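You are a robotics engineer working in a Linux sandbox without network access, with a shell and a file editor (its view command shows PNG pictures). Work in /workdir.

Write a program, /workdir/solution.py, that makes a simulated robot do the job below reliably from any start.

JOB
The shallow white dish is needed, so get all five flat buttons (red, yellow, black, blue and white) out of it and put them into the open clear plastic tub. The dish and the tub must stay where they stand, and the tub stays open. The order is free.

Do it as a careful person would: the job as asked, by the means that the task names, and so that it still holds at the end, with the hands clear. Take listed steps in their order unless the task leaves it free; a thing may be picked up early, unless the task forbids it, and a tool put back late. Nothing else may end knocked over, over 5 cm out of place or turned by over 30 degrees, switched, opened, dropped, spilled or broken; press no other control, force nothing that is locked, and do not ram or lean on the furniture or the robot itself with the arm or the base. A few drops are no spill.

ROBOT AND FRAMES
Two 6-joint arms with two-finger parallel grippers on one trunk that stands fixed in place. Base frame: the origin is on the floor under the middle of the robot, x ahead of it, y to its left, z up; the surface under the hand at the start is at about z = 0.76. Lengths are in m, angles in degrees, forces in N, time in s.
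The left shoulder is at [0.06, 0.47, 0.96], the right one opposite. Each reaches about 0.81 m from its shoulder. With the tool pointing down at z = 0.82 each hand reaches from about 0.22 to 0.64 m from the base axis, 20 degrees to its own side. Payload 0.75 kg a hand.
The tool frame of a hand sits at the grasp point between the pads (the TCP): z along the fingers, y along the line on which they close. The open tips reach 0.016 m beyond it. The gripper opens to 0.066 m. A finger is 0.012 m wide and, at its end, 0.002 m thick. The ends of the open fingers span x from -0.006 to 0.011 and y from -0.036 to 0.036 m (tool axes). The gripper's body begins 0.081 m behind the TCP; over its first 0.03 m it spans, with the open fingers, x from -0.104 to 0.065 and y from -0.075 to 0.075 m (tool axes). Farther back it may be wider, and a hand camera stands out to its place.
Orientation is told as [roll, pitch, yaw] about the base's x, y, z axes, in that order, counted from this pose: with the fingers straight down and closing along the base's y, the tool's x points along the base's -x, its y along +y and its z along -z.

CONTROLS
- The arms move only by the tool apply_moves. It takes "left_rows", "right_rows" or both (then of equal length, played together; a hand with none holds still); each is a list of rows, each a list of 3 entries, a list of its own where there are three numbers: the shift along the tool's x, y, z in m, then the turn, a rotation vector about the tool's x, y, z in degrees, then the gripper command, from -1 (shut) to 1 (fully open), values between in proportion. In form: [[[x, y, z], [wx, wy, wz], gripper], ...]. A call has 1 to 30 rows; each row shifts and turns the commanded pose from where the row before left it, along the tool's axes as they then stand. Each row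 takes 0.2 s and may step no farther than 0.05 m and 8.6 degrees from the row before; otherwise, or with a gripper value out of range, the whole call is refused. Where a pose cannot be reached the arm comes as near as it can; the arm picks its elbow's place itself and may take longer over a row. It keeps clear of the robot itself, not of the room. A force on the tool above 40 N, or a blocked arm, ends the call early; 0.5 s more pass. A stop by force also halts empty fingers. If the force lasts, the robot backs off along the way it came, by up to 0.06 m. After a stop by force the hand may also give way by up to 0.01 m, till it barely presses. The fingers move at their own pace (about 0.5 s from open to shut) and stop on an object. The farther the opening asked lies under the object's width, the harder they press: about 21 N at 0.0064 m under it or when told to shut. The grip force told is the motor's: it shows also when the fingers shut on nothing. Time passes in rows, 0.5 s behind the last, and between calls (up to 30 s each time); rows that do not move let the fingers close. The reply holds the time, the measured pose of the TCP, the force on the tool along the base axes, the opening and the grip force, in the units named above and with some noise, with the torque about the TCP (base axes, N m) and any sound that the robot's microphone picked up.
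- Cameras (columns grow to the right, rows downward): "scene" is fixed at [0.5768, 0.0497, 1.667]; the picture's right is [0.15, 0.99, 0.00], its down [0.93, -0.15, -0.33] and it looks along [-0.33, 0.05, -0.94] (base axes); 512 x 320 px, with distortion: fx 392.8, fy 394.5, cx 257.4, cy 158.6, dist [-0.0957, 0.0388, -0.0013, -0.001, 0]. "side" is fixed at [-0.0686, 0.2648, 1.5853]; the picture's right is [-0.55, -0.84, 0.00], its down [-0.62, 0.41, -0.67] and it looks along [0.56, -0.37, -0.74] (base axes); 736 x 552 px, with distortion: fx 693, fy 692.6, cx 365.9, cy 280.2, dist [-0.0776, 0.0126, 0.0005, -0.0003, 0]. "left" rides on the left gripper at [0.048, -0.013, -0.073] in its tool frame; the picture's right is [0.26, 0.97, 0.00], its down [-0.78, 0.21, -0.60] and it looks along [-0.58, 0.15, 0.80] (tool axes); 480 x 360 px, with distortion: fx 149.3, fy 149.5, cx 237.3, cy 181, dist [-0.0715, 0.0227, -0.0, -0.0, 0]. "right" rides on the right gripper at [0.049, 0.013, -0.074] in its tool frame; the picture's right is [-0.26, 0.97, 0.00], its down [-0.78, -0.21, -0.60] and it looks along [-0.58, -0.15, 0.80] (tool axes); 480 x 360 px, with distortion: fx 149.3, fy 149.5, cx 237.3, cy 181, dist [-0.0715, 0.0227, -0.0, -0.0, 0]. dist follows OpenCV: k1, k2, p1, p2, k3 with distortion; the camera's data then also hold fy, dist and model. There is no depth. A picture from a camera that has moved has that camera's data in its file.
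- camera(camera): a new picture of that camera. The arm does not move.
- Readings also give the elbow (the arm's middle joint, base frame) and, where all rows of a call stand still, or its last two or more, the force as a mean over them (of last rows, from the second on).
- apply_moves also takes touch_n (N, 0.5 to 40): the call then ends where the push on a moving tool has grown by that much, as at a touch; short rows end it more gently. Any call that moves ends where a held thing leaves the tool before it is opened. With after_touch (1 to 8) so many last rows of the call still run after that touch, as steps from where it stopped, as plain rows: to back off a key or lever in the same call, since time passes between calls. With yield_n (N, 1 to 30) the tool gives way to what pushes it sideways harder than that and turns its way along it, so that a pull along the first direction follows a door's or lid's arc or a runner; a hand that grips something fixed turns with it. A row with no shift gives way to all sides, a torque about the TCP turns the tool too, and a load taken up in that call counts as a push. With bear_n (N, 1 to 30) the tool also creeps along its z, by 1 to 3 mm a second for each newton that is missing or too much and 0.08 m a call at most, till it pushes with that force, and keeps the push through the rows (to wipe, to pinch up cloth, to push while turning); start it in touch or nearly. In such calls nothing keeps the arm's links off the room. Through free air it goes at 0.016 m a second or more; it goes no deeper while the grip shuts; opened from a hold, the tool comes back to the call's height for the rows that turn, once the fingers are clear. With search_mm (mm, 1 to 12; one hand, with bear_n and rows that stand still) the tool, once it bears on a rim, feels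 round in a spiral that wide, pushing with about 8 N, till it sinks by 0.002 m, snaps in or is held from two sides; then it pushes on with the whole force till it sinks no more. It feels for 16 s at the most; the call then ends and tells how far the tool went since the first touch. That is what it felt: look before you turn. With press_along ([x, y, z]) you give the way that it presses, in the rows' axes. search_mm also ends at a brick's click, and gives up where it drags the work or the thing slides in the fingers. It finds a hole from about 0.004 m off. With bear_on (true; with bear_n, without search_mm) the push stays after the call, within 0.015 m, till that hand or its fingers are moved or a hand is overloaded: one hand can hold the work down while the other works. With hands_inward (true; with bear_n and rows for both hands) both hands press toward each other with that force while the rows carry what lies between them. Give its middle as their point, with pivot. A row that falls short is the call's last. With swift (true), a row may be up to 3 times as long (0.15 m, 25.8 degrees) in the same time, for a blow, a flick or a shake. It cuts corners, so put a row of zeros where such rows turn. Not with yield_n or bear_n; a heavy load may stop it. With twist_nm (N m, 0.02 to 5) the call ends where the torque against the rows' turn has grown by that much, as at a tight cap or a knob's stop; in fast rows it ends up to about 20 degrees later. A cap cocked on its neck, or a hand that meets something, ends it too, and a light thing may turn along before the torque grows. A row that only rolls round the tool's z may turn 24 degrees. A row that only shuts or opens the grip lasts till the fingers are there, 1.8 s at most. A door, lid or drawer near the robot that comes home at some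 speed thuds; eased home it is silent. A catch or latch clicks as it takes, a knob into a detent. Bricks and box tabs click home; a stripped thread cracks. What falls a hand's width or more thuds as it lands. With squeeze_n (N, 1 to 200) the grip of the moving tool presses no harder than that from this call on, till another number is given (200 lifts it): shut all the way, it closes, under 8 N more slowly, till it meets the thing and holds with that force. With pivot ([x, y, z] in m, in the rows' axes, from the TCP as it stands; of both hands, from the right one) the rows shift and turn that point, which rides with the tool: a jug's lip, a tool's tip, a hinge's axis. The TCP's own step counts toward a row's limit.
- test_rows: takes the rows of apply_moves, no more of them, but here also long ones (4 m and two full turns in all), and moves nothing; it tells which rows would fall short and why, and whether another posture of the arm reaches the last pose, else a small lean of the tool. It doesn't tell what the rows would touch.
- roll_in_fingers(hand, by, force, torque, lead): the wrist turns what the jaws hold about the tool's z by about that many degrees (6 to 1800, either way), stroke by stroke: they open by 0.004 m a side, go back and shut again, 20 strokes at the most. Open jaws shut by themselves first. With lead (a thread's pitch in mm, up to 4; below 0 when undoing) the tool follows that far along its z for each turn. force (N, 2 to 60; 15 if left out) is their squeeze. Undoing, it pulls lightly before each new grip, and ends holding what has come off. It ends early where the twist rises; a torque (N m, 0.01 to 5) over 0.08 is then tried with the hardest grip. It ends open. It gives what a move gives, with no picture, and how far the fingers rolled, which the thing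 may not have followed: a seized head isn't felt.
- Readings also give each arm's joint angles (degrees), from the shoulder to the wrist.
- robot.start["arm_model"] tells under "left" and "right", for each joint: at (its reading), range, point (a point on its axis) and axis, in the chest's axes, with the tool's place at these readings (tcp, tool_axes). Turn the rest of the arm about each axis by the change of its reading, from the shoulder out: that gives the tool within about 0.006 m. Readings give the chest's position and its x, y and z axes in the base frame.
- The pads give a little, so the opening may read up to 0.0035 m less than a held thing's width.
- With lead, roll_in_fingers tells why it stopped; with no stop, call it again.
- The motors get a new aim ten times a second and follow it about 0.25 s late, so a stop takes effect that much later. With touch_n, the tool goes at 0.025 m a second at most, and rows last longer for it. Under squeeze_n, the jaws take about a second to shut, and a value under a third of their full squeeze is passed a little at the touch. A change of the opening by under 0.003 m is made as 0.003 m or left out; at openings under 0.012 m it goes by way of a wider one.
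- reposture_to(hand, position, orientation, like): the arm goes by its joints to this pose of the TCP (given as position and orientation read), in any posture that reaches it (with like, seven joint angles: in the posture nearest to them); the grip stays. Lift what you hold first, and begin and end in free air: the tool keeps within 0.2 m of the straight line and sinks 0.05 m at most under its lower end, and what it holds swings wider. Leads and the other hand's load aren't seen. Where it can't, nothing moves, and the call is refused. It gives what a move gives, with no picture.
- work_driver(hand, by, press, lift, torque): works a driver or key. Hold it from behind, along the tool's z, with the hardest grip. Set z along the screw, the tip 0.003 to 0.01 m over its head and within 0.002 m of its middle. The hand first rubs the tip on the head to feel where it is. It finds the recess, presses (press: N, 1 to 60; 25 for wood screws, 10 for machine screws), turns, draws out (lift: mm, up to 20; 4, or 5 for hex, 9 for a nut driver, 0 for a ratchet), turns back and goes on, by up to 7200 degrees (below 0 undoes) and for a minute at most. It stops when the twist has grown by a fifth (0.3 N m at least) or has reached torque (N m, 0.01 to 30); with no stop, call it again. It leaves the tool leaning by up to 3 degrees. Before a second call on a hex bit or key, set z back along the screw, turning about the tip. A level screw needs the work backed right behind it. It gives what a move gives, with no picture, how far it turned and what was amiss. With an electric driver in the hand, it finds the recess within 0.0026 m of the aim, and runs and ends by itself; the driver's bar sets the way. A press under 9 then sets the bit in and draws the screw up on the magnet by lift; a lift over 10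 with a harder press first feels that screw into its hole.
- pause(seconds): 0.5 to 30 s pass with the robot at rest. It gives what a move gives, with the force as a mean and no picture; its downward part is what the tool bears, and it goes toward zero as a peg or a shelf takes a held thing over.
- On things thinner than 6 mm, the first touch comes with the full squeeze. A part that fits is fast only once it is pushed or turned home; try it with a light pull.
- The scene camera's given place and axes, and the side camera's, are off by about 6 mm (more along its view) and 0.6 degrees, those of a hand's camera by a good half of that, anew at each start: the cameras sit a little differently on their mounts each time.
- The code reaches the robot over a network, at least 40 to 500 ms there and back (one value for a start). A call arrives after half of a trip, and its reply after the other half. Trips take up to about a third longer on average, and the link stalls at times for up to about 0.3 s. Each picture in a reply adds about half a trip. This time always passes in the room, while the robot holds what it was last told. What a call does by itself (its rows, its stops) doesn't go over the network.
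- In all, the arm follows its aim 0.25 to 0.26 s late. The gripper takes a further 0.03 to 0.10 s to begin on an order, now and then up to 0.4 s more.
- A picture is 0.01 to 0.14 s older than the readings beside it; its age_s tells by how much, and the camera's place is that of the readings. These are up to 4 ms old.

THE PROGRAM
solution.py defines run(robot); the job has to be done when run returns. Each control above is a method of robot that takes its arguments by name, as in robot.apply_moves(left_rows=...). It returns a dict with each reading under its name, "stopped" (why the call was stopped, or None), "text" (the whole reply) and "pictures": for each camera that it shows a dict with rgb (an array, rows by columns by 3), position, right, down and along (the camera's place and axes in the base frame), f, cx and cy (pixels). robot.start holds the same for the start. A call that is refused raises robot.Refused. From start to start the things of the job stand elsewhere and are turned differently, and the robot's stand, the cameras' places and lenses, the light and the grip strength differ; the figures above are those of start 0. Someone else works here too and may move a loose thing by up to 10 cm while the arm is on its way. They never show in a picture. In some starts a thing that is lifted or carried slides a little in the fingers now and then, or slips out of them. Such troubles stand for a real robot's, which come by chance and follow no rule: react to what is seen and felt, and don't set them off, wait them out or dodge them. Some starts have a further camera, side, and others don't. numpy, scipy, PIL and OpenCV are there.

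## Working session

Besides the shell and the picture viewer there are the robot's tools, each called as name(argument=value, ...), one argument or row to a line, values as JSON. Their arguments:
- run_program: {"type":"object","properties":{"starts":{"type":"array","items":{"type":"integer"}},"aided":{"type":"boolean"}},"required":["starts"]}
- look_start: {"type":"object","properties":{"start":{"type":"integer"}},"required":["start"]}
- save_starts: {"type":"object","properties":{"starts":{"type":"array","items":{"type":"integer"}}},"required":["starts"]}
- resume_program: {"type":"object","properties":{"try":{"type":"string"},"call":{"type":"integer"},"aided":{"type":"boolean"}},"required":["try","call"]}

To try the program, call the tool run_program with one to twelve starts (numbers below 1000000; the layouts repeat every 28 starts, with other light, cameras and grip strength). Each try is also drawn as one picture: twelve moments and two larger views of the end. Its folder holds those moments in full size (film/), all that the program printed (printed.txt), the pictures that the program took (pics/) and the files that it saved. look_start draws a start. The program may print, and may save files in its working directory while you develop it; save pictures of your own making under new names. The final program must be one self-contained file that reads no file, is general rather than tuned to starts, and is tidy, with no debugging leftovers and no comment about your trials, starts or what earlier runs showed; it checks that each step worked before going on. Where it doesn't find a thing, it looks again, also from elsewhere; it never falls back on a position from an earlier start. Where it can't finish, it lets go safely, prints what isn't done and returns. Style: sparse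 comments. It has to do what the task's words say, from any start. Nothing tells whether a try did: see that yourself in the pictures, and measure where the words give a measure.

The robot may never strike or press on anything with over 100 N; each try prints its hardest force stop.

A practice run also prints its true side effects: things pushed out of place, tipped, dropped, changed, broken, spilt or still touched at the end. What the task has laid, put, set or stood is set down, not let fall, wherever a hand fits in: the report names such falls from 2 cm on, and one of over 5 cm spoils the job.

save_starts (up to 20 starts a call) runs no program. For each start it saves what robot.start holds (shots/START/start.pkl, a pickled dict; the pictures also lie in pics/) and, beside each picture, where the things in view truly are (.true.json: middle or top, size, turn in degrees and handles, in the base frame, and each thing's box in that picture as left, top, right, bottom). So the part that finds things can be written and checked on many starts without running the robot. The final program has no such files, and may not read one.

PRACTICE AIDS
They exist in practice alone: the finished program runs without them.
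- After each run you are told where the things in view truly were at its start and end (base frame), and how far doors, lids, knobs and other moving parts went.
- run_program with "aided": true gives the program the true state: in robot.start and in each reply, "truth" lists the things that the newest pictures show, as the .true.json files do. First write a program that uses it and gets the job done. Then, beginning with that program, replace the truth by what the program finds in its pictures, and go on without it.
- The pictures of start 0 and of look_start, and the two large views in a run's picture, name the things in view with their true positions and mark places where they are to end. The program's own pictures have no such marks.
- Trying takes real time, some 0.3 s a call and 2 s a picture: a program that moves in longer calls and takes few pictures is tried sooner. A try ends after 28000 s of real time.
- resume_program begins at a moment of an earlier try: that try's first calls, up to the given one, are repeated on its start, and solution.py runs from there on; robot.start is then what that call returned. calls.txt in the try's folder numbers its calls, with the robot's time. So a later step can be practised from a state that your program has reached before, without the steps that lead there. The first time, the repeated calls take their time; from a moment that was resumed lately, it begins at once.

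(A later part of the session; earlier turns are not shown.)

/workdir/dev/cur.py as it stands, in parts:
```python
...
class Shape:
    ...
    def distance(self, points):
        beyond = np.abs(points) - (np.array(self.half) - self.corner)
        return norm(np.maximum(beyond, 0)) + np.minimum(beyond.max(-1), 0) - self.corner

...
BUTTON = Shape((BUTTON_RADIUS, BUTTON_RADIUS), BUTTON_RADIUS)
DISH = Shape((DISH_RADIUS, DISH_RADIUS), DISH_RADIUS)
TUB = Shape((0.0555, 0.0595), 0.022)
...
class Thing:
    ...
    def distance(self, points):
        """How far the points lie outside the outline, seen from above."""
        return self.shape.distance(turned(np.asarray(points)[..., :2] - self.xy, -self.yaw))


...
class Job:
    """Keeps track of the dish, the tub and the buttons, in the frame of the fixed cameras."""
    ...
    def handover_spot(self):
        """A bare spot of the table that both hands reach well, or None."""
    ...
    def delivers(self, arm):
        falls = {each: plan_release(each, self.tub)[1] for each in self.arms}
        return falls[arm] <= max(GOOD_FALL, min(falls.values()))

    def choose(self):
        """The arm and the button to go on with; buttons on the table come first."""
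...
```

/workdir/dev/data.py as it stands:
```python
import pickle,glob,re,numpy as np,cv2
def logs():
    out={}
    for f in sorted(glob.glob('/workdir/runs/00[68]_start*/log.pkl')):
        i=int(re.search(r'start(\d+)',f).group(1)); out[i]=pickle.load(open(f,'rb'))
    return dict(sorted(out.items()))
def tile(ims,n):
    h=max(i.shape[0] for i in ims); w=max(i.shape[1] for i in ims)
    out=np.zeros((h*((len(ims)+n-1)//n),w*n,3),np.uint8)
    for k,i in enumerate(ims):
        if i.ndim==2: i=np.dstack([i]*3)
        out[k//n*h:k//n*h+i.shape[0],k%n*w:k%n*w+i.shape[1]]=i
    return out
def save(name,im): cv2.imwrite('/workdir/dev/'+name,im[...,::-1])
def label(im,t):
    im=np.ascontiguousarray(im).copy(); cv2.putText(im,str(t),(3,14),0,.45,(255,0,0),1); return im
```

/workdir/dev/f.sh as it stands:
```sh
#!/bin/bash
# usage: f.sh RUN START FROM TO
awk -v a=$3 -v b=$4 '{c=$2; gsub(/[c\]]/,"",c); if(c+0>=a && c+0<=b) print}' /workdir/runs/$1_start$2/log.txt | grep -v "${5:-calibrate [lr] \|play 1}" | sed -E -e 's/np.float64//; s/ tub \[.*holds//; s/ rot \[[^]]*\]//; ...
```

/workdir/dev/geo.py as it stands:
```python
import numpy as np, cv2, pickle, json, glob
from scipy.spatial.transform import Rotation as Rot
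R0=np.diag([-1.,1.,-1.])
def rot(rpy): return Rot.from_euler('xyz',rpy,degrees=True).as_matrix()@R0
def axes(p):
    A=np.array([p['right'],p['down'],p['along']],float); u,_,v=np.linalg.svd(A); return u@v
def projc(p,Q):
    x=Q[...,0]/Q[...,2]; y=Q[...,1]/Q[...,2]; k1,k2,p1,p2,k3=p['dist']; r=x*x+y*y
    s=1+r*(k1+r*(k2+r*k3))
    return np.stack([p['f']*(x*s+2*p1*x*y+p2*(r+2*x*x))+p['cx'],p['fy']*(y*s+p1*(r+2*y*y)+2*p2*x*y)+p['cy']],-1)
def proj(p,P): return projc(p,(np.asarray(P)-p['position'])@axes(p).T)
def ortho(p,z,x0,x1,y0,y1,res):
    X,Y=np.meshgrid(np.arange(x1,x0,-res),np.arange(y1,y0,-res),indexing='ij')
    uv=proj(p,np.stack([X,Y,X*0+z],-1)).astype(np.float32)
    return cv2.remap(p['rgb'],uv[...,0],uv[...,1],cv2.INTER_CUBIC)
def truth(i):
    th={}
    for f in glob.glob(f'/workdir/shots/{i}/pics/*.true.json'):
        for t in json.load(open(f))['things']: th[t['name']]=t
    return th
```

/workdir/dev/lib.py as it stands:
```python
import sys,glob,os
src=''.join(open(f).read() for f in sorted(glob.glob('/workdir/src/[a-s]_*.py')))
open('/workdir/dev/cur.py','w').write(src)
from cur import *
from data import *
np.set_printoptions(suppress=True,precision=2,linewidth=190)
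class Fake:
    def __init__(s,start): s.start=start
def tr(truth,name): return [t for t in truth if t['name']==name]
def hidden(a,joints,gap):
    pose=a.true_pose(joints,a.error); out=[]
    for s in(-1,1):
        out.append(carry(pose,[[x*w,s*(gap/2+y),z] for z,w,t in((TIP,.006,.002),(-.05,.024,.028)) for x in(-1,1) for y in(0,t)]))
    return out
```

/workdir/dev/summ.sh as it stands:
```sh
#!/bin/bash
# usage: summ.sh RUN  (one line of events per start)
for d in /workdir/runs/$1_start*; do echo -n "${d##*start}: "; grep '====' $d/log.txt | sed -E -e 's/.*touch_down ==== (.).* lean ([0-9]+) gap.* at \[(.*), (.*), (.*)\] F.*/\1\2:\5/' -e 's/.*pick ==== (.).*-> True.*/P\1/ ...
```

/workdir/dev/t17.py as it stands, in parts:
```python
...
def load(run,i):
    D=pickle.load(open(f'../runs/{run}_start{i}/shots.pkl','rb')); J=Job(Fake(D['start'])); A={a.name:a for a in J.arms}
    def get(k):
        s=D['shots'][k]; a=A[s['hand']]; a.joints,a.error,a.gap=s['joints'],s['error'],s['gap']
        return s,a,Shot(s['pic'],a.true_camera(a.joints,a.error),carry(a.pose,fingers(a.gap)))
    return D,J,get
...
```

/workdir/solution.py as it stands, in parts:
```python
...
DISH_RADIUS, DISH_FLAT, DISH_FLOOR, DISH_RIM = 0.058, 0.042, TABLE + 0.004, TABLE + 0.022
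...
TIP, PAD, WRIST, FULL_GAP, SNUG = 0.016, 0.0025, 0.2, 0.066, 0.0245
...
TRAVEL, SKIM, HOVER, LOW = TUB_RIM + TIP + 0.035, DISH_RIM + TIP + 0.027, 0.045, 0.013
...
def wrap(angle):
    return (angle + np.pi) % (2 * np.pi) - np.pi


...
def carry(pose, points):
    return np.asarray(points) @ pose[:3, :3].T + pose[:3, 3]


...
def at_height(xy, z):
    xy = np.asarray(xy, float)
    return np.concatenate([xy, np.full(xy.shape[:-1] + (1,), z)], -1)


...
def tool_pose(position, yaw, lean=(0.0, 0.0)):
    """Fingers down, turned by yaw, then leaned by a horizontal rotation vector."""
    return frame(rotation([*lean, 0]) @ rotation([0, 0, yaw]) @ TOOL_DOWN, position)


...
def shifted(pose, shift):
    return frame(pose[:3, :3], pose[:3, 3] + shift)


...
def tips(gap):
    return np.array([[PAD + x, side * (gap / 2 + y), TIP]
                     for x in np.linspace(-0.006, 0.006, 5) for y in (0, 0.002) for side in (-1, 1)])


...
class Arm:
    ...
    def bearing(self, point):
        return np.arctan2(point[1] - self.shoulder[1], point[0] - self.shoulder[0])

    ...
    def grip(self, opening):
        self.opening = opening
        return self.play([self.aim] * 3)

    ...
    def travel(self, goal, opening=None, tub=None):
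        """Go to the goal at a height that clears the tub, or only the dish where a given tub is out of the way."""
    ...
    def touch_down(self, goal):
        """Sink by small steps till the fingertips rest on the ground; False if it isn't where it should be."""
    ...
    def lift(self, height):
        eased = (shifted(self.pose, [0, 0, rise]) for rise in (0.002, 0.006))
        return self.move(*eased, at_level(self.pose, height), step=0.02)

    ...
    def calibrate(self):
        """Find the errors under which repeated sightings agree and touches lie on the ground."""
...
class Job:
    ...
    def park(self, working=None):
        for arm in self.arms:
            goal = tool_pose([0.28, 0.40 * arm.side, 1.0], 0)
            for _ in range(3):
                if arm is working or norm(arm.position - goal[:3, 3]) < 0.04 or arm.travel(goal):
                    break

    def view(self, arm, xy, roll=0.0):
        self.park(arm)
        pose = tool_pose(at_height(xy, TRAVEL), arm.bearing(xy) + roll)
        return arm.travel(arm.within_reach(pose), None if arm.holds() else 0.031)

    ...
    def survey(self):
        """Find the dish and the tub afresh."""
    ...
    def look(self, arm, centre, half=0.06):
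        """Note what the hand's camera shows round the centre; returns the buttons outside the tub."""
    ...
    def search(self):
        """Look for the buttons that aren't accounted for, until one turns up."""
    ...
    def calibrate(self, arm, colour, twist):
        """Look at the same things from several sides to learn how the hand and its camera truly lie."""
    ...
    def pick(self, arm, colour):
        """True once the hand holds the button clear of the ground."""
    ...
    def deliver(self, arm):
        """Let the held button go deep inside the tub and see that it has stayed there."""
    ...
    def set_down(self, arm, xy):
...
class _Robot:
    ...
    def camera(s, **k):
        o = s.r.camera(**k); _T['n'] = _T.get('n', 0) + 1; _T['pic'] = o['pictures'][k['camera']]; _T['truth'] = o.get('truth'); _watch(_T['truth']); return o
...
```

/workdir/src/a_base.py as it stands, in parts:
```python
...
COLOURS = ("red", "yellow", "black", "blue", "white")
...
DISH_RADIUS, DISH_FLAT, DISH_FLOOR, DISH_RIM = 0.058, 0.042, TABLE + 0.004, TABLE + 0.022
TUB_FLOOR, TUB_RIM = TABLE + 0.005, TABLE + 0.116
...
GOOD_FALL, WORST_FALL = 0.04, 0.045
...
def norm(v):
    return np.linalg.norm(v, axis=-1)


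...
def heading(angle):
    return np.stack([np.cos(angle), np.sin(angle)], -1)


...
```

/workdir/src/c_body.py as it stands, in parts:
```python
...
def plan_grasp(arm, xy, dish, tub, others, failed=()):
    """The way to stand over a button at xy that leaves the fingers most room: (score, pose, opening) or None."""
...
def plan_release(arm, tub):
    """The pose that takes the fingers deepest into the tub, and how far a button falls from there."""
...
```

```bash
cd /workdir/dev; cat > t27.py <<'E'
from lib import *
import geo,time,cur
rng=np.random.default_rng(int(sys.argv[1])); ang=np.radians(-90+72*np.arange(5))
cur.bare_table=lambda s,pl,d: np.minimum(pl[...,0]-.235,.51-pl[...,0])
n=m=0
for i in list(range(28))*2:
    st=pickle.load(open(f'../shots/{i}/start.pkl','rb')); J=Job(Fake(st)); T=geo.truth(i)
    J.dish=dish=Thing(DISH,np.array(T['button dish']['centre'][:2]),DISH_RIM); J.tub=tub=Thing(TUB,np.array(T['plastic tub']['centre'][:2]),TUB_RIM,np.radians(T['plastic tub']['yaw']))
    ring=lambda: {c:Thing(BUTTON,dish.xy+.0232*heading(x),.766,colour=c) for c,x in zip(COLOURS,ang)}
    if sys.argv[2]=='button':
        spot=J.handover_spot()
        for _ in range(4):
            xy=spot+heading(rng.uniform(0,6.3))*rng.uniform(.05,.1)
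            if xy[0]<.25 or dish.distance(xy)<.012 or tub.distance(xy)<.008: continue
            n+=1; P=[plan_grasp(a,xy,dish,tub,[]) for a in J.arms]
            if not any(p and p[0]>-1 for p in P): m+=1; print(i,'button',np.round(xy*1e3),'tub d',round(tub.distance(xy)*1e3),'dish d',round(dish.distance(xy)*1e3),[p and round(p[0],1) for p in P])
        continue
    x0=tub.xy
    for _ in range(20):
        tub.xy=x0+heading(rng.uniform(0,6.3))*rng.uniform(.05,.1)
        if tub.xy[0]>.29 and tub.distance(dish.xy)>DISH_RADIUS+.003: break
    J.lying=ring(); falls=[plan_release(a,tub)[1] for a in J.arms]; n+=1; need=False; msg=''
    while J.lying:
        ch=J.choose()
        if ch is None: msg+=f' noplan {len(J.lying)}'; break
        need|=not J.delivers(ch[0]); del J.lying[ch[1]]
    if min(falls)>WORST_FALL: msg+=' nofall'
    if need and J.handover_spot() is None: msg+=' nospot'
    if msg: m+=1; print(i,np.round(dish.xy*1e3),np.round(tub.xy*1e3),'gap',round(tub.distance(dish.xy)*1e3-58),np.round(np.array(falls)*1e3),msg)
print(m,'of',n)
E
(python3 t27.py 1 button > b.txt &) ; time python3 t27.py 2 tub; sleep 5; cat b.txt
```

```text
0 of 56
0 of 123
real	5m47.149s
user	5m44.226s
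sys	0m1.428s
```

run_program(
  starts=[74,16,31,84,85,86,88,91,92,93,95,101],
  aided=true,
)

```text
start 74: the program ran to its end; ended at 234 s after 135 calls; force stops 0; side effects: none; picture: runs/019_start74/film.png
truly, at the start (base frame, m): button middle [0.38, -0.023, 0.766], turned -90.0 degrees; plastic tub middle [0.351, -0.237, 0.818], turned -81.0 degrees; button middle [0.358, -0.007, 0.766], turned -90.0 degrees; button middle [0.402, -0.007, 0.766], turned -90.0 degrees; button middle [0.366, 0.019, 0.766], turned -90.0 degrees; button middle [0.394, 0.019, 0.766], turned -90.0 degrees; button dish middle [0.38, 0.0, 0.772], turned -90.0 degrees; sewing thread middle [0.535, -0.318, 0.76]
truly, at the end (base frame, m): button middle [0.371, -0.236, 0.773], turned -146.0 degrees; plastic tub middle [0.351, -0.237, 0.818], turned -81.0 degrees; button middle [0.369, -0.235, 0.769], turned -58.0 degrees; button middle [0.365, -0.216, 0.77], turned -61.0 degrees; button middle [0.368, -0.238, 0.766], turned -118.0 degrees; button middle [0.347, -0.24, 0.768], turned -141.0 degrees; wrist strap middle [0.526, -0.48, 0.762]; sewing thread middle [0.535, -0.318, 0.76]; charging cable plug middle [0.575, -0.498, 0.763], turned -54.0 degrees; power bank middle [0.611, -0.565, 0.772], turned -101.0 degrees; handwritten list middle [0.644, 0.427, 0.76], its own corners [[0.517, 0.441, 0.76], [0.588, 0.312, 0.76], [0.772, 0.412, 0.76], [0.701, 0.542, 0.76]], 100% lying open
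All buttons are in the tub.

start 16: the program ran to its end; ended at 500 s after 311 calls; force stops 0; side effects: none; picture: runs/019_start16/film.png
truly, at the start (base frame, m): button middle [0.38, 0.077, 0.766], turned -90.0 degrees; plastic tub middle [0.366, -0.107, 0.818], turned 92.0 degrees; button middle [0.358, 0.093, 0.766], turned -90.0 degrees; button middle [0.402, 0.093, 0.766], turned -90.0 degrees; button middle [0.366, 0.119, 0.766], turned -90.0 degrees; button middle [0.394, 0.119, 0.766], turned -90.0 degrees; button dish middle [0.38, 0.1, 0.772], turned -90.0 degrees; threaded needle middle [0.491, -0.053, 0.76], turned -9.0 degrees; sewing thread middle [0.535, -0.218, 0.76]
truly, at the end (base frame, m): button middle [0.381, -0.106, 0.78], turned -176.0 degrees; plastic tub middle [0.366, -0.107, 0.818], turned 92.0 degrees; button middle [0.381, -0.108, 0.773], turned 120.0 degrees; button middle [0.381, -0.11, 0.777], turned 97.0 degrees; button middle [0.383, -0.106, 0.766], turned 158.0 degrees; button middle [0.38, -0.108, 0.769], turned 80.0 degrees; wrist strap middle [0.526, -0.38, 0.762]; sewing thread middle [0.535, -0.218, 0.76]; button dish middle [0.386, 0.099, 0.772], turned -90.0 degrees; power bank middle [0.611, -0.465, 0.772], turned -101.0 degrees
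All buttons are in the tub.

start 31: the program ran to its end; ended at 329 s after 191 calls; force stops 0; side effects: none; picture: runs/019_start31/film.png
truly, at the start (base frame, m): button middle [0.38, -0.023, 0.766], turned -90.0 degrees; plastic tub middle [0.318, -0.183, 0.818], turned -14.0 degrees; button middle [0.358, -0.007, 0.766], turned -90.0 degrees; button middle [0.402, -0.007, 0.766], turned -90.0 degrees; button middle [0.366, 0.019, 0.766], turned -90.0 degrees; button middle [0.394, 0.019, 0.766], turned -90.0 degrees; button dish middle [0.38, 0.0, 0.772], turned -90.0 degrees; sewing thread middle [0.535, -0.318, 0.76]; pair of shorts middle [0.617, -0.096, 0.766], its own corners [[0.539, 0.037, 0.761], [0.525, 0.041, 0.761], [0.555, -0.321, 0.762], [0.505, -0.198, 0.762]], 56% lying open
truly, at the end (base frame, m): button middle [0.323, -0.173, 0.777], turned -119.0 degrees; plastic tub middle [0.318, -0.183, 0.818], turned -14.0 degrees; button middle [0.325, -0.166, 0.78], turned 153.0 degrees; button middle [0.323, -0.17, 0.773], turned -14.0 degrees; button middle [0.321, -0.172, 0.766], turned -51.0 degrees; button middle [0.323, -0.172, 0.769], turned -88.0 degrees; wrist strap middle [0.526, -0.48, 0.762]; sewing thread middle [0.535, -0.318, 0.76]; charging cable plug middle [0.575, -0.498, 0.763], turned -54.0 degrees; power bank middle [0.611, -0.565, 0.772], turned -101.0 degrees
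All buttons are in the tub.

start 84: the program ran to its end; ended at 241 s after 138 calls; force stops 0; side effects: none; picture: runs/019_start84/film.png
truly, at the start (base frame, m): button middle [0.43, 0.127, 0.766], turned -90.0 degrees; plastic tub middle [0.383, -0.044, 0.818], turned 152.0 degrees; button middle [0.408, 0.143, 0.766], turned -90.0 degrees; button middle [0.452, 0.143, 0.766], turned -90.0 degrees; button middle [0.416, 0.169, 0.766], turned -90.0 degrees; button middle [0.444, 0.169, 0.766], turned -90.0 degrees; button dish middle [0.43, 0.15, 0.772], turned -90.0 degrees; sewing thread middle [0.585, -0.168, 0.76]
truly, at the end (base frame, m): button middle [0.39, -0.049, 0.772], turned -6.0 degrees; plastic tub middle [0.385, -0.044, 0.818], turned 153.0 degrees; button middle [0.389, -0.054, 0.766], turned 131.0 degrees; button middle [0.38, -0.07, 0.768], turned 84.0 degrees; button middle [0.39, -0.033, 0.768], turned -107.0 degrees; button middle [0.405, -0.066, 0.768], turned 161.0 degrees; button dish middle [0.428, 0.144, 0.772], turned -90.0 degrees; wrist strap middle [0.576, -0.33, 0.762]; charging cable plug middle [0.625, -0.348, 0.763], turned -54.0 degrees; power bank middle [0.661, -0.415, 0.772], turned -101.0 degrees
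All buttons are in the tub.

start 85: the program ran to its end; ended at 434 s after 309 calls; force stops 0; side effects: none; picture: runs/019_start85/film.png
truly, at the start (base frame, m): button middle [0.43, 0.127, 0.766], turned -90.0 degrees; plastic tub middle [0.379, -0.107, 0.818], turned 132.0 degrees; button middle [0.408, 0.143, 0.766], turned -90.0 degrees; button middle [0.452, 0.143, 0.766], turned -90.0 degrees; button middle [0.416, 0.169, 0.766], turned -90.0 degrees; button middle [0.444, 0.169, 0.766], turned -90.0 degrees; button dish middle [0.43, 0.15, 0.772], turned -90.0 degrees; sewing thread middle [0.585, -0.168, 0.76]
truly, at the end (base frame, m): button middle [0.398, -0.092, 0.776], turned -104.0 degrees; plastic tub middle [0.379, -0.107, 0.818], turned 132.0 degrees; button middle [0.393, -0.099, 0.769], turned -136.0 degrees; button middle [0.383, -0.119, 0.768], turned -104.0 degrees; button middle [0.391, -0.101, 0.766], turned 49.0 degrees; button middle [0.397, -0.097, 0.773], turned -129.0 degrees; wrist strap middle [0.576, -0.33, 0.762]; button dish middle [0.437, 0.148, 0.772], turned -90.0 degrees; charging cable plug middle [0.625, -0.348, 0.763], turned -54.0 degrees; power bank middle [0.661, -0.415, 0.772], turned -101.0 degrees; sewing thread middle [0.585, -0.168, 0.76]
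All buttons are in the tub.

start 86: the program ran to its end; ended at 885 s after 593 calls; force stops 0; side effects: none; picture: runs/019_start86/film.png
truly, at the start (base frame, m): button middle [0.38, 0.077, 0.766], turned -90.0 degrees; plastic tub middle [0.368, -0.209, 0.818], turned 32.0 degrees; button middle [0.358, 0.093, 0.766], turned -90.0 degrees; button middle [0.402, 0.093, 0.766], turned -90.0 degrees; button middle [0.366, 0.119, 0.766], turned -90.0 degrees; button middle [0.394, 0.119, 0.766], turned -90.0 degrees; button dish middle [0.38, 0.1, 0.772], turned -90.0 degrees; sewing thread middle [0.535, -0.218, 0.76]
truly, at the end (base frame, m): plastic tub middle [0.336, -0.115, 0.818], turned 31.0 degrees; button middle [0.327, -0.105, 0.766], turned -81.0 degrees; button middle [0.362, 0.121, 0.775], turned -142.0 degrees; button middle [0.328, -0.103, 0.777], turned -179.0 degrees; wrist strap middle [0.526, -0.38, 0.762]; charging cable plug middle [0.575, -0.398, 0.763], turned -54.0 degrees; button dish middle [0.378, 0.099, 0.772], turned -90.0 degrees; sewing thread middle [0.535, -0.218, 0.76]; power bank middle [0.611, -0.465, 0.772], turned -101.0 degrees
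Not done: no blue button confirmed in the tub.

start 88: the program ran to its end; ended at 227 s after 139 calls; force stops 0; side effects: none; picture: runs/019_start88/film.png
truly, at the start (base frame, m): button middle [0.43, 0.127, 0.766], turned -90.0 degrees; plastic tub middle [0.406, -0.053, 0.818], turned 52.0 degrees; button middle [0.408, 0.143, 0.766], turned -90.0 degrees; button middle [0.452, 0.143, 0.766], turned -90.0 degrees; button middle [0.416, 0.169, 0.766], turned -90.0 degrees; button middle [0.444, 0.169, 0.766], turned -90.0 degrees; button dish middle [0.43, 0.15, 0.772], turned -90.0 degrees
truly, at the end (base frame, m): button middle [0.428, -0.052, 0.769], turned 35.0 degrees; plastic tub middle [0.406, -0.053, 0.818], turned 52.0 degrees; button middle [0.41, -0.079, 0.766], turned -84.0 degrees; button middle [0.42, -0.054, 0.766], turned 78.0 degrees; button middle [0.392, -0.058, 0.766], turned 148.0 degrees; button middle [0.436, -0.07, 0.77], turned -52.0 degrees; wrist strap middle [0.576, -0.33, 0.762]; button dish middle [0.439, 0.145, 0.772], turned -90.0 degrees; charging cable plug middle [0.625, -0.348, 0.763], turned -54.0 degrees; power bank middle [0.661, -0.415, 0.772], turned -101.0 degrees
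All buttons are in the tub.

start 91: the program ran to its end; ended at 250 s after 139 calls; force stops 0; side effects: none; picture: runs/019_start91/film.png
truly, at the start (base frame, m): button middle [0.43, 0.127, 0.766], turned -90.0 degrees; plastic tub middle [0.305, -0.032, 0.818], turned 55.0 degrees; button middle [0.408, 0.143, 0.766], turned -90.0 degrees; button middle [0.452, 0.143, 0.766], turned -90.0 degrees; button middle [0.416, 0.169, 0.766], turned -90.0 degrees; button middle [0.444, 0.169, 0.766], turned -90.0 degrees; button dish middle [0.43, 0.15, 0.772], turned -90.0 degrees; sewing thread middle [0.585, -0.168, 0.76]
truly, at the end (base frame, m): button middle [0.313, -0.042, 0.772], turned -12.0 degrees; plastic tub middle [0.309, -0.037, 0.818], turned 54.0 degrees; button middle [0.314, -0.041, 0.768], turned -124.0 degrees; button middle [0.295, -0.024, 0.769], turned -99.0 degrees; button middle [0.326, -0.049, 0.766], turned -73.0 degrees; button middle [0.295, -0.029, 0.766], turned -28.0 degrees; button dish middle [0.435, 0.148, 0.772], turned -90.0 degrees; wrist strap middle [0.576, -0.33, 0.762]; charging cable plug middle [0.625, -0.348, 0.763], turned -54.0 degrees; power bank middle [0.661, -0.415, 0.772], turned -101.0 degrees
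All buttons are in the tub.

start 92: the program ran to its end; ended at 262 s after 137 calls; force stops 0; side effects: none; picture: runs/019_start92/film.png
truly, at the start (base frame, m): button middle [0.38, -0.023, 0.766], turned -90.0 degrees; plastic tub middle [0.414, -0.219, 0.818], turned -81.0 degrees; button middle [0.358, -0.007, 0.766], turned -90.0 degrees; button middle [0.402, -0.007, 0.766], turned -90.0 degrees; button middle [0.366, 0.019, 0.766], turned -90.0 degrees; button middle [0.394, 0.019, 0.766], turned -90.0 degrees; button dish middle [0.38, 0.0, 0.772], turned -90.0 degrees; sewing thread middle [0.535, -0.318, 0.76]; pair of shorts middle [0.617, -0.096, 0.766], its own corners [[0.539, 0.037, 0.761], [0.525, 0.041, 0.761], [0.555, -0.321, 0.762], [0.505, -0.198, 0.762]], 56% lying open
truly, at the end (base frame, m): button middle [0.426, -0.222, 0.769], turned 168.0 degrees; plastic tub middle [0.415, -0.219, 0.818], turned -81.0 degrees; button middle [0.441, -0.204, 0.768], turned -118.0 degrees; button middle [0.426, -0.217, 0.766], turned -139.0 degrees; button middle [0.429, -0.217, 0.773], turned 138.0 degrees; button middle [0.429, -0.218, 0.777], turned -133.0 degrees; wrist strap middle [0.526, -0.48, 0.762]; sewing thread middle [0.535, -0.318, 0.76]; charging cable plug middle [0.575, -0.498, 0.763], turned -54.0 degrees; power bank middle [0.611, -0.565, 0.772], turned -101.0 degrees; handwritten list middle [0.644, 0.427, 0.76], its own corners [[0.517, 0.441, 0.76], [0.588, 0.312, 0.76], [0.772, 0.412, 0.76], [0.701, 0.542, 0.76]], 100% lying open
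All buttons are in the tub.

start 93: the program ran to its end; ended at 448 s after 317 calls; force stops 0; side effects: none; picture: runs/019_start93/film.png
truly, at the start (base frame, m): button middle [0.43, 0.027, 0.766], turned -90.0 degrees; plastic tub middle [0.442, -0.102, 0.818], turned -52.0 degrees; button middle [0.408, 0.043, 0.766], turned -90.0 degrees; button middle [0.452, 0.043, 0.766], turned -90.0 degrees; button middle [0.416, 0.069, 0.766], turned -90.0 degrees; button middle [0.444, 0.069, 0.766], turned -90.0 degrees; button dish middle [0.43, 0.05, 0.772], turned -90.0 degrees
truly, at the end (base frame, m): button middle [0.459, -0.092, 0.78], turned 44.0 degrees; plastic tub middle [0.443, -0.101, 0.818], turned -52.0 degrees; button middle [0.454, -0.091, 0.773], turned -177.0 degrees; button middle [0.454, -0.092, 0.777], turned 94.0 degrees; button middle [0.455, -0.093, 0.769], turned 63.0 degrees; button middle [0.454, -0.091, 0.766], turned -153.0 degrees; wrist strap middle [0.576, -0.43, 0.762]; sewing thread middle [0.585, -0.268, 0.76]; charging cable plug middle [0.625, -0.448, 0.763], turned -54.0 degrees
All buttons are in the tub.

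start 95: the program ran to its end; ended at 254 s after 134 calls; force stops 0; side effects: none; picture: runs/019_start95/film.png
truly, at the start (base frame, m): button middle [0.38, 0.077, 0.766], turned -90.0 degrees; plastic tub middle [0.397, -0.061, 0.818], turned -178.0 degrees; button middle [0.358, 0.093, 0.766], turned -90.0 degrees; button middle [0.402, 0.093, 0.766], turned -90.0 degrees; button middle [0.366, 0.119, 0.766], turned -90.0 degrees; button middle [0.394, 0.119, 0.766], turned -90.0 degrees; button dish middle [0.38, 0.1, 0.772], turned -90.0 degrees; threaded needle middle [0.491, -0.053, 0.76], turned -9.0 degrees; sewing thread middle [0.535, -0.218, 0.76]
truly, at the end (base frame, m): button middle [0.385, -0.08, 0.78], turned 8.0 degrees; plastic tub middle [0.398, -0.063, 0.818], turned -178.0 degrees; button middle [0.388, -0.074, 0.777], turned 94.0 degrees; button middle [0.388, -0.076, 0.773], turned 93.0 degrees; button middle [0.387, -0.073, 0.769], turned 167.0 degrees; button middle [0.385, -0.076, 0.766], turned 131.0 degrees; wrist strap middle [0.526, -0.38, 0.762]; charging cable plug middle [0.575, -0.398, 0.763], turned -54.0 degrees; button dish middle [0.386, 0.098, 0.772], turned -89.0 degrees; sewing thread middle [0.535, -0.218, 0.76]; power bank middle [0.611, -0.465, 0.772], turned -101.0 degrees
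All buttons are in the tub.

start 101: the program ran to its end; ended at 431 s after 307 calls; force stops 0; side effects: none; picture: runs/019_start101/film.png
truly, at the start (base frame, m): button middle [0.43, 0.127, 0.766], turned -90.0 degrees; plastic tub middle [0.399, -0.139, 0.818], turned 64.0 degrees; button middle [0.408, 0.143, 0.766], turned -90.0 degrees; button middle [0.452, 0.143, 0.766], turned -90.0 degrees; button middle [0.416, 0.169, 0.766], turned -90.0 degrees; button middle [0.444, 0.169, 0.766], turned -90.0 degrees; button dish middle [0.43, 0.15, 0.772], turned -90.0 degrees; sewing thread middle [0.585, -0.168, 0.76]
truly, at the end (base frame, m): button middle [0.407, -0.14, 0.776], turned -155.0 degrees; plastic tub middle [0.399, -0.139, 0.818], turned 64.0 degrees; button middle [0.414, -0.143, 0.769], turned 102.0 degrees; button middle [0.408, -0.144, 0.78], turned 106.0 degrees; button middle [0.413, -0.143, 0.766], turned 50.0 degrees; button middle [0.414, -0.141, 0.773], turned -169.0 degrees; button dish middle [0.437, 0.141, 0.772], turned -90.0 degrees; wrist strap middle [0.576, -0.33, 0.762]; charging cable plug middle [0.625, -0.348, 0.763], turned -54.0 degrees; power bank middle [0.661, -0.415, 0.772], turned -101.0 degrees; sewing thread middle [0.585, -0.168, 0.76]
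All buttons are in the tub.
```

```bash
cd /workdir; dev/summ.sh 019
```

```text
101: tub(399,-139) dish(430,150) search cl T0:1.0 Pl T0:0.2 dish(432,148) S cr T0:-2.4 Pr D T0:0.1 Pl T0:0.1 dish(432,146) S T0:-0.4 Pr D T0:0.2 Pl T0:-0.2 S T0:0.0 Pr D T0:-0.2 Pl T0:0.1 dish(437,143) S T0:-0.2 Pr D T0:-0.0 Pl T0:-0.1 dish(437,141) S T0:0.1 Pr D 
16: tub(366,-107) dish(380,100) search cl T0:1.7 Pl T0:0.3 dish(382,102) S cr T0:-0.4 Pr D T0:0.1 Pl T0:0.4 dish(384,101) S DISMISS-white MISSr-white search T5:0.2 Pr D T0:-0.0 Pl T0:1.5 dish(384,99) S T0:-0.1 Pr D T0:0.6 Pl T0:0.2 S T0:-0.0 Pr D T5:-0.1 Pl T0:1.3 dish(386,99) S T0:-0.1 Pr D 
31: tub(318,-183) dish(380,0) search cr NOTUB MISSr-red T0:-2.4 HELD Pr D BLIND T5:-0.5 HELD Pr dish(382,2) D BLIND T0:-0.2 HELD Pr D BLIND T0:-0.3 HELD Pr dish(384,4) D cl T0:2.9 Pl T0:0.3 dish(385,-3) S T0:0.3 Pr D 
74: tub(351,-237) dish(380,0) search cr T5:-3.1 Pr dish(378,2) D T0:-0.6 Pr dish(379,6) D T5:-0.6 HELD Pr D T0:-0.0 Pr D T0:-0.2 Pr dish(380,11) D 
84: tub(383,-44) dish(430,150) search cl T0:-2.7 Pl dish(427,148) D T0:-0.2 Pl dish(427,146) D T0:-0.0 Pl dish(429,146) D T0:-0.2 Pl D T0:-0.0 Pl dish(428,144) tub(385,-44) D 
85: tub(379,-107) dish(430,150) search cl T0:3.3 Pl T0:0.1 S cr T0:0.3 Pr D T0:-0.0 Pl T5:0.2 dish(432,149) S T0:-0.1 Pr D T0:0.2 Pl T0:0.2 dish(434,148) S T0:0.2 Pr D T0:0.1 Pl T0:0.1 dish(437,148) S T0:0.1 Pr D MISSl-black T0:0.2 Pl T5:-0.2 S T0:0.0 Pr D 
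86: tub(368,-209) dish(380,100) search cl T0:-1.7 MISSl-blue T0:-3.9 Pl T0:-1.2 S tub(336,-116) NOCAL cr T5:-4.4 Pr D T0:-0.1 Pl T0:-1.1 dish(380,98) S T0:-0.7 Pr D T5:-0.1 Pl T0:-0.4 dish(378,98) S T0:-0.1 Pr D T0:0.0 Pl T0:-0.8 S T0:-0.5 HELD Pr D DISMISS-blue MISSl-blue search DISMISS-black MISSl-black search DISMISS-black MISSl-black search DISMISS-blue MISSr-blue search DISMISS-black MISSr-black search DISMISS-black MISSl-black search 
88: tub(406,-53) dish(430,150) search cl T0:-0.3 Pl dish(434,148) D T0:-0.1 Pl D T0:-0.1 Pl dish(437,147) D T0:-0.1 Pl dish(438,145) D T0:0.2 Pl D 
91: tub(305,-32) dish(430,150) search cl T0:-2.1 Pl D T0:0.0 Pl tub(307,-35) D T0:-0.1 Pl dish(433,149) D T0:-0.0 Pl dish(435,148) tub(309,-36) D T0:0.1 Pl D 
92: tub(414,-219) dish(380,0) search cr T5:-1.8 Pr dish(383,0) D T0:0.2 Pr D T0:0.2 HELD Pr dish(383,4) D T0:0.1 Pr D T5:-0.4 Pr dish(385,5) D 
93: tub(442,-102) dish(430,50) search cl T0:0.5 Pl T0:-0.4 dish(429,47) S cr T0:-1.9 Pr D T0:-0.2 Pl T0:-0.5 S T0:0.0 Pr D T10:-0.1 HELD Pl T0:0.7 HELD dish(430,45) S T0:-0.1 Pr D T0:0.1 HELD Pl HELD NOSET T0:-0.6 HELD S T0:0.0 Pr D T20:-0.2 Pl T0:0.9 dish(430,43) S T0:-0.1 Pr D 
95: tub(397,-61) dish(380,100) search cl T0:2.0 Pl dish(382,101) D T5:0.3 Pl D T0:0.2 Pl D T0:0.4 Pl dish(384,99) D T10:0.0 Pl dish(386,98) tub(398,-63) D 
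```

View /workdir/runs/019_start86/film.png

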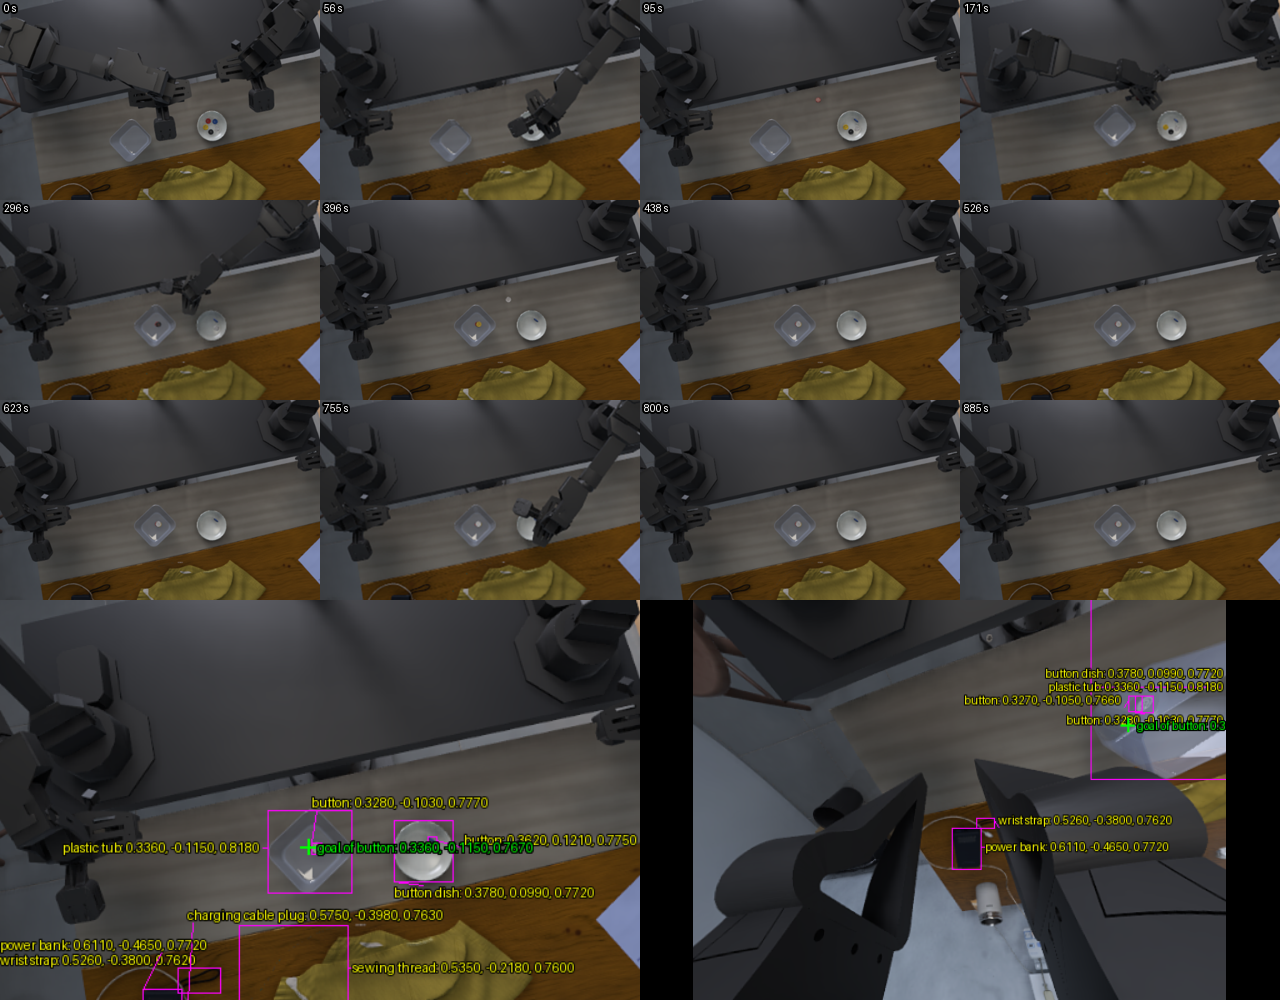

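```bash
cd /workdir; dev/f.sh 019 86 12 58 'shot\|check_tub' | cut -c1-150; cd dev; python3 - <<'E'
from t17 import *
D,J,get=load('019',86)
for k,s in enumerate(D['shots'][:12]):
    print(s['n'],[(np.round(np.array(t['centre'])*1e3).astype(int).tolist(),t['tilt'],t['yaw']) for t in s['truth'] if t['name']=='button' and norm(np.array(t['centre'][:2])-[.365,.12])<.012])
E
```

```text
[21 c12] look white[387.2, 124.3]0.57 yellow[375.4, 82.2]0.96 red[353.3, 97.9]0.97 blue[360.7, 124.0]0.97 black[397.3, 98.5]0.99
[21 c12] calibrate l n13 j [-0.0, 0.1, -0.1, 0.6, -1.0, -0.1] s [0.0, -0.0, -0.5, -7.4, 2.5, 0.5] [-0.1, -0.3, -0.0] rms 0.32
[25 c13] move l to [280.0, 400.0, 1000.0] yaw 0 lean 0 err [1.9, 0.4, 0.1] gap 30.9  
[25 c14] survey True dish [396.2, 104.6] tub [381.1, -206.6] 0.89
[25 c14] calibrate l n13 j [-0.0, 0.1, -0.1, 0.6, -1.0, -0.1] s [12.0, 10.5, -0.5, -7.4, 2.5, 0.5] [-0.1, -0.3, -0.0] rms 0.32
[25 c14] calibrate ==== left ('blue', (0.0)) -> True False
[29 c15] move l to [384.5, 124.7, 927.0] yaw 38 lean 0 err [-4.1, 0.5, 1.4] gap 28.0  
[29 c16] calibrate l n18 j [-0.0, 0.1, -0.1, 0.8, -1.0, -1.6] s [12.5, 10.5, -0.2, -7.2, 2.8, -0.4] [-0.3, -0.3, 0.0] rms 0.36
[29 c16] look white[409.4, 123.5]0.65 blue[382.8, 123.9]0.97 yellow[397.3, 81.2]0.97 black[419.5, 97.6]0.98 red[374.7, 97.7]0.98
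[32 c17] move l to [384.8, 125.5, 825.0] yaw 38 lean 0 err [0.8, -1.3, 1.6] gap 28.0  
[32 c18] calibrate l n21 j [0.0, 0.1, -0.3, 0.7, 0.6, -1.3] s [18.0, 4.0, -1.7, -7.3, 2.2, 0.7] [-0.4, -0.2, 0.0] rms 0.38
[32 c18] look white[407.9, 127.5]0.49 red[374.5, 97.9]0.97 yellow[396.8, 81.9]0.97 blue[382.9, 124.4]0.97
[34 c20] move l to [384.8, 125.9, 793.0] yaw 38 lean 0 err [0.7, -0.4, -0.6] gap 28.0  
[34 c21] calibrate l n24 j [0.0, 0.1, -0.3, 0.7, 0.7, -1.3] s [18.1, 3.5, -1.8, -7.3, 2.4, 0.6] [-0.4, -0.2, 0.0] rms 0.39
[34 c21] look white[409.5, 125.1]0.53 blue[382.8, 124.5]0.96 red[375.4, 98.4]0.96 yellow[397.0, 81.9]0.97
[36 c22] move l to [384.8, 126.0, 789.0] yaw 38 lean 0 err [0.0, 0.3, -0.7] gap 28.0  
[37 c23] move l to [384.8, 126.3, 784.5] yaw 38 lean 0 err [-0.7, 0.9, 0.1] gap 28.0  
[38 c24] play 1 z [383.4, 127.6, 781.7]
[39 c25] play 1 z [383.3, 127.8, 780.5]
[40 c26] play 1 z [383.9, 127.1, 780.3]
[41 c27] play 1 z [384.4, 126.6, 779.9]
[42 c28] play 1 z [383.1, 126.4, 778.3]
[42 c28] touch_down ==== True lean 0 gap 28 at [-1.7, 0.4, -1.7]
[43 c29] grip l gap 2.5 at [383.5, 126.9, 778.1] 27.2 
[45 c30] grip l gap 27.4 at [383.0, 127.2, 778.0] 0.0 
[47 c31] move l to [383.0, 127.2, 825.0] yaw 37 lean 0 err [1.4, -2.6, -1.0] gap 27.4  
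[47 c31] pick ==== left ('blue',) -> False False
[50 c32] move l to [280.0, 400.0, 1000.0] yaw 0 lean 0 err [-0.1, 2.9, 1.4] gap 27.4  
[50 c33] survey True dish [395.8, 105.0] tub [381.1, -206.7] 0.89
[56 c34] move l to [375.3, 96.1, 927.0] yaw -75 lean 0 err [-4.8, -2.6, -2.4] gap 27.4  
[56 c35] look white[409.6, 123.9]0.49 yellow[396.2, 83.3]0.96 black[417.8, 98.6]0.98 red[374.1, 98.9]0.98
[58 c36] move l to [374.8, 96.5, 825.0] yaw -75 lean 0 err [0.6, -0.5, 0.5] gap 27.4  
[58 c37] calibrate l n26 j [0.0, 0.2, -0.3, 0.7, 0.5, -1.3] s [17.5, 4.3, -1.8, -7.3, 1.8, 0.5] [-0.5, -0.3, 0.0] rms 0.38
[58 c37] look white[409.8, 124.1]0.68 yellow[396.8, 82.6]0.97 red[374.2, 98.4]0.99
[60 c39] move l to [374.8, 96.0, 793.0] yaw -75 lean 0 err [-0.5, 0.9, -0.3] gap 27.4  
[60 c40] calibrate l n28 j [0.0, 0.2, -0.3, 0.7, 0.5, -1.3] s [17.4, 4.3, -1.8, -7.5, 1.8, 0.5] [-0.5, -0.3, 0.0] rms 0.39
[60 c40] look white[410.4, 124.5]0.61 red[374.5, 98.4]0.96
[63 c41] move l to [375.1, 96.0, 789.0] yaw -75 lean 0 err [0.0, 0.2, 0.4] gap 27.4  
[64 c42] move l to [375.2, 96.2, 784.5] yaw -75 lean 0 err [0.6, -1.2, 0.2] gap 27.4  
[65 c43] play 1 z [375.7, 95.2, 782.9]
[66 c44] play 1 z [375.1, 94.8, 781.5]
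[66 c45] play 1 z [374.9, 94.9, 780.0]
[67 c46] play 1 z [374.9, 94.8, 778.0]
[68 c47] play 1 z [375.0, 94.6, 776.7]
[69 c48] play 1 z [375.1, 94.6, 776.2]
[70 c49] play 1 z [375.1, 94.6, 776.1]
[70 c50] play 1 z [375.1, 94.5, 776.1]
[70 c50] touch_down ==== True lean 0 gap 27 at [-0.1, -1.5, -3.9]
[72 c51] grip l gap 20.6 at [375.2, 94.5, 776.2] 27.0 
[74 c52] move l to [375.2, 94.5, 825.0] yaw -75 lean 0 err [-2.0, 1.0, -0.9] gap 20.6  
[74 c52] calibrate l n28 j [0.0, -0.0, -0.3, 0.6, 0.5, -1.3] s [16.5, 5.1, -0.1, -7.3, 1.8, 3.4] [-0.5, -0.2, 0.0] rms 0.40
[74 c52] pick ==== left ('red',) -> True True
[77 c53] move l to [267.0, -2.3, 825.0] yaw -67 lean 0 err [-0.3, 1.4, -0.8] gap 20.6  
[78 c54] move l to [267.0, -2.3, 789.0] yaw -67 lean 0 err [0.5, -4.8, 2.7] gap 20.6  
[80 c55] move l to [267.0, -2.3, 785.0] yaw -67 lean 0 err [0.6, 2.9, -1.7] gap 20.6  
[81 c56] move l to [267.0, -2.3, 785.0] yaw -67 lean 0 err [-0.1, -0.7, 0.0] gap 20.6  
[82 c57] move l to [266.9, -3.0, 778.5] yaw -67 lean 0 err [0.7, -1.1, 2.5] gap 20.6  
[83 c58] play 1 z [267.5, -3.8, 778.3]
6 [([366, 119, 766], 0, -90.0)]
8 [([366, 119, 766], 0, -90.0)]
10 [([366, 119, 766], 0, -90.0)]
12 [([366, 119, 766], 0, -90.0)]
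16 [([366, 119, 766], 0, -90.0)]
18 [([366, 119, 766], 0, -90.0)]
21 [([366, 119, 766], 0, -90.0)]
35 [([363, 122, 775], 90, -144.0)]
37 [([363, 122, 775], 90, -144.0)]
40 [([363, 122, 775], 90, -144.0)]
66 [([363, 122, 775], 90, -144.0)]
70 [([363, 122, 775], 90, -144.0)]
```

```bash
cd /workdir; cat src/[a-s]_*.py > solution.py; cat >> solution.py <<'E'

def run(robot):
    J = Job(robot); J.survey(); J.search(); arm, colour = J.choose(); J.park(arm); J.calibrate(arm, colour, 0)
    J.pick(arm, colour); J.survey(); J.deliver(arm) if J.delivers(arm) else J.set_down(arm, J.handover_spot())
    out = heading(arm.bearing(J.dish.xy) + np.pi / 2) * 0
    d = arm.load.xy - J.dish.xy; d /= norm(d); yaw = np.arctan2(d[1], d[0]) - np.pi / 2
    if abs(wrap(yaw - arm.bearing(J.dish.xy))) > np.pi / 2: yaw += np.pi
    J.survey()
    for r in (.03, .036, .039, .041, .043, .045, .047, .03):
        J.view(arm, J.dish.xy, yaw - arm.bearing(J.dish.xy)); J.look(arm, J.dish.xy)
        t0 = [t['centre'] for t in robot.camera(camera=arm.name)['truth'] if t['name'] == 'button dish']
        pose = tool_pose(at_height(J.dish.xy + d * r, DISH_FLOOR + TIP + max(0, r - .041) * .7), yaw)
        arm.travel(shifted(pose, [0, 0, LOW]), 0.0); touches, arm.touches = arm.touches, []
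        ok = arm.touch_down(pose); arm.touches = touches
        tp = carry(arm.pose, tips(arm.gap))
        t1 = [t['centre'] for t in robot.camera(camera=arm.name)['truth'] if t['name'] == 'button dish']
        print(ok, 'corner r %.1f height %.1f' % (norm(tp[:, :2] - J.dish.xy).max() * 1e3, (tp[:, 2].min() - DISH_FLOOR) * 1e3), 'dish moved %.1f' % (((np.array(t1[0]) - t0[0])[:2] @ d) * 1e3))
        arm.lift(TRAVEL); arm.grip(.031)
E
```

```text
(no output)
```

run_program(
  starts=[12,33,41],
  aided=true,
)

```text
start 12: the program ran to its end; ended at 270 s after 182 calls; force stops 0; side effects: none; picture: runs/020_start12/film.png
truly, at the start (base frame, m): button middle [0.38, 0.077, 0.766], turned -90.0 degrees; plastic tub middle [0.325, -0.09, 0.818], turned 141.0 degrees; button middle [0.358, 0.093, 0.766], turned -90.0 degrees; button middle [0.402, 0.093, 0.766], turned -90.0 degrees; button middle [0.366, 0.119, 0.766], turned -90.0 degrees; button middle [0.394, 0.119, 0.766], turned -90.0 degrees; button dish middle [0.38, 0.1, 0.772], turned -90.0 degrees; sewing thread middle [0.535, -0.218, 0.76]
truly, at the end (base frame, m): button middle [0.355, 0.082, 0.766], turned -84.0 degrees; plastic tub middle [0.325, -0.091, 0.818], turned 141.0 degrees; button middle [0.318, -0.087, 0.766], turned 118.0 degrees; button middle [0.376, 0.085, 0.766], turned -84.0 degrees; button middle [0.35, 0.103, 0.766], turned -88.0 degrees; button middle [0.371, 0.108, 0.766], turned -83.0 degrees; button dish middle [0.382, 0.1, 0.772], turned -88.0 degrees; pair of shorts middle [0.617, 0.004, 0.766], its own corners [[0.539, 0.137, 0.761], [0.525, 0.141, 0.761], [0.555, -0.221, 0.762], [0.505, -0.098, 0.762]], 56% lying open; wrist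 strap middle [0.526, -0.38, 0.762]; charging cable plug middle [0.575, -0.398, 0.763], turned -54.0 degrees; sewing thread middle [0.535, -0.218, 0.76]; power bank middle [0.611, -0.465, 0.772], turned -101.0 degrees
True corner r 33.5 height -0.3 dish moved 0.0
True corner r 38.3 height -0.1 dish moved 0.3
True corner r 41.3 height -0.3 dish moved -0.6
True corner r 43.3 height -0.1 dish moved 0.9
True corner r 44.2 height -0.2 dish moved 0.9
True corner r 47.2 height 5.0 dish moved 0.9
True corner r 48.0 height -0.5 dish moved 12.6
True corner r 32.9 height 3.4 dish moved 0.0

start 33: the program ran to its end; ended at 210 s after 183 calls; force stops 0; side effects: none; picture: runs/020_start33/film.png
truly, at the start (base frame, m): button middle [0.38, -0.023, 0.766], turned -90.0 degrees; plastic tub middle [0.355, -0.17, 0.818], turned 117.0 degrees; button middle [0.358, -0.007, 0.766], turned -90.0 degrees; button middle [0.402, -0.007, 0.766], turned -90.0 degrees; button middle [0.366, 0.019, 0.766], turned -90.0 degrees; button middle [0.394, 0.019, 0.766], turned -90.0 degrees; button dish middle [0.38, 0.0, 0.772], turned -90.0 degrees; sewing thread middle [0.535, -0.318, 0.76]
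truly, at the end (base frame, m): button middle [0.351, -0.035, 0.766], turned -65.0 degrees; plastic tub middle [0.355, -0.17, 0.818], turned 117.0 degrees; button middle [0.339, -0.016, 0.766], turned -92.0 degrees; button middle [0.37, -0.025, 0.766], turned -110.0 degrees; button middle [0.338, 0.005, 0.766], turned -92.0 degrees; button middle [0.358, -0.007, 0.766], turned -118.0 degrees; button dish middle [0.368, -0.007, 0.772], turned -91.0 degrees; pair of shorts middle [0.617, -0.096, 0.766], its own corners [[0.539, 0.037, 0.761], [0.525, 0.041, 0.761], [0.555, -0.321, 0.762], [0.505, -0.198, 0.762]], 56% lying open; sewing thread middle [0.535, -0.318, 0.76]; handwritten list middle [0.644, 0.427, 0.76], its own corners [[0.517, 0.441, 0.76], [0.588, 0.312, 0.76], [0.772, 0.412, 0.76], [0.701, 0.542, 0.76]], 100% lying open
True corner r 32.2 height 5.5 dish moved 0.0
True corner r 39.3 height 1.9 dish moved -0.3
True corner r 40.6 height 1.5 dish moved -0.3
True corner r 44.3 height 5.3 dish moved 0.0
True corner r 45.1 height 0.5 dish moved 11.3
True corner r 47.5 height -0.1 dish moved 13.9
True corner r 49.0 height -1.8 dish moved 15.2
True corner r 30.8 height 0.8 dish moved 0.0

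start 41: the program ran to its end; ended at 224 s after 196 calls; force stops 0; side effects: none; picture: runs/020_start41/film.png
truly, at the start (base frame, m): button middle [0.43, 0.127, 0.766], turned -90.0 degrees; plastic tub middle [0.306, -0.101, 0.818], turned -71.0 degrees; button middle [0.408, 0.143, 0.766], turned -90.0 degrees; button middle [0.452, 0.143, 0.766], turned -90.0 degrees; button middle [0.416, 0.169, 0.766], turned -90.0 degrees; button middle [0.444, 0.169, 0.766], turned -90.0 degrees; button dish middle [0.43, 0.15, 0.772], turned -90.0 degrees; sewing thread middle [0.585, -0.168, 0.76]
truly, at the end (base frame, m): button middle [0.409, 0.149, 0.766], turned -100.0 degrees; plastic tub middle [0.306, -0.101, 0.818], turned -71.0 degrees; button middle [0.399, 0.168, 0.766], turned -94.0 degrees; button middle [0.438, 0.182, 0.766], turned -40.0 degrees; button middle [0.307, -0.1, 0.766], turned 160.0 degrees; button middle [0.416, 0.182, 0.766], turned -105.0 degrees; button dish middle [0.427, 0.151, 0.772], turned -93.0 degrees; pair of shorts middle [0.667, 0.054, 0.766], its own corners [[0.589, 0.187, 0.761], [0.575, 0.191, 0.761], [0.605, -0.171, 0.762], [0.555, -0.047, 0.762]], 56% lying open; wrist strap middle [0.576, -0.33, 0.762]; sewing thread middle [0.585, -0.168, 0.76]; charging cable plug middle [0.625, -0.348, 0.763], turned -54.0 degrees; power bank middle [0.661, -0.415, 0.772], turned -101.0 degrees
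True corner r 33.7 height -0.3 dish moved -0.8
True corner r 39.3 height -0.3 dish moved 0.0
True corner r 41.8 height -0.2 dish moved -0.6
True corner r 44.0 height -0.2 dish moved 1.2
True corner r 44.1 height -0.5 dish moved 1.4
True corner r 46.6 height -0.8 dish moved 12.8
True corner r 47.0 height -1.1 dish moved 13.6
True corner r 33.2 height 3.3 dish moved -0.8
```

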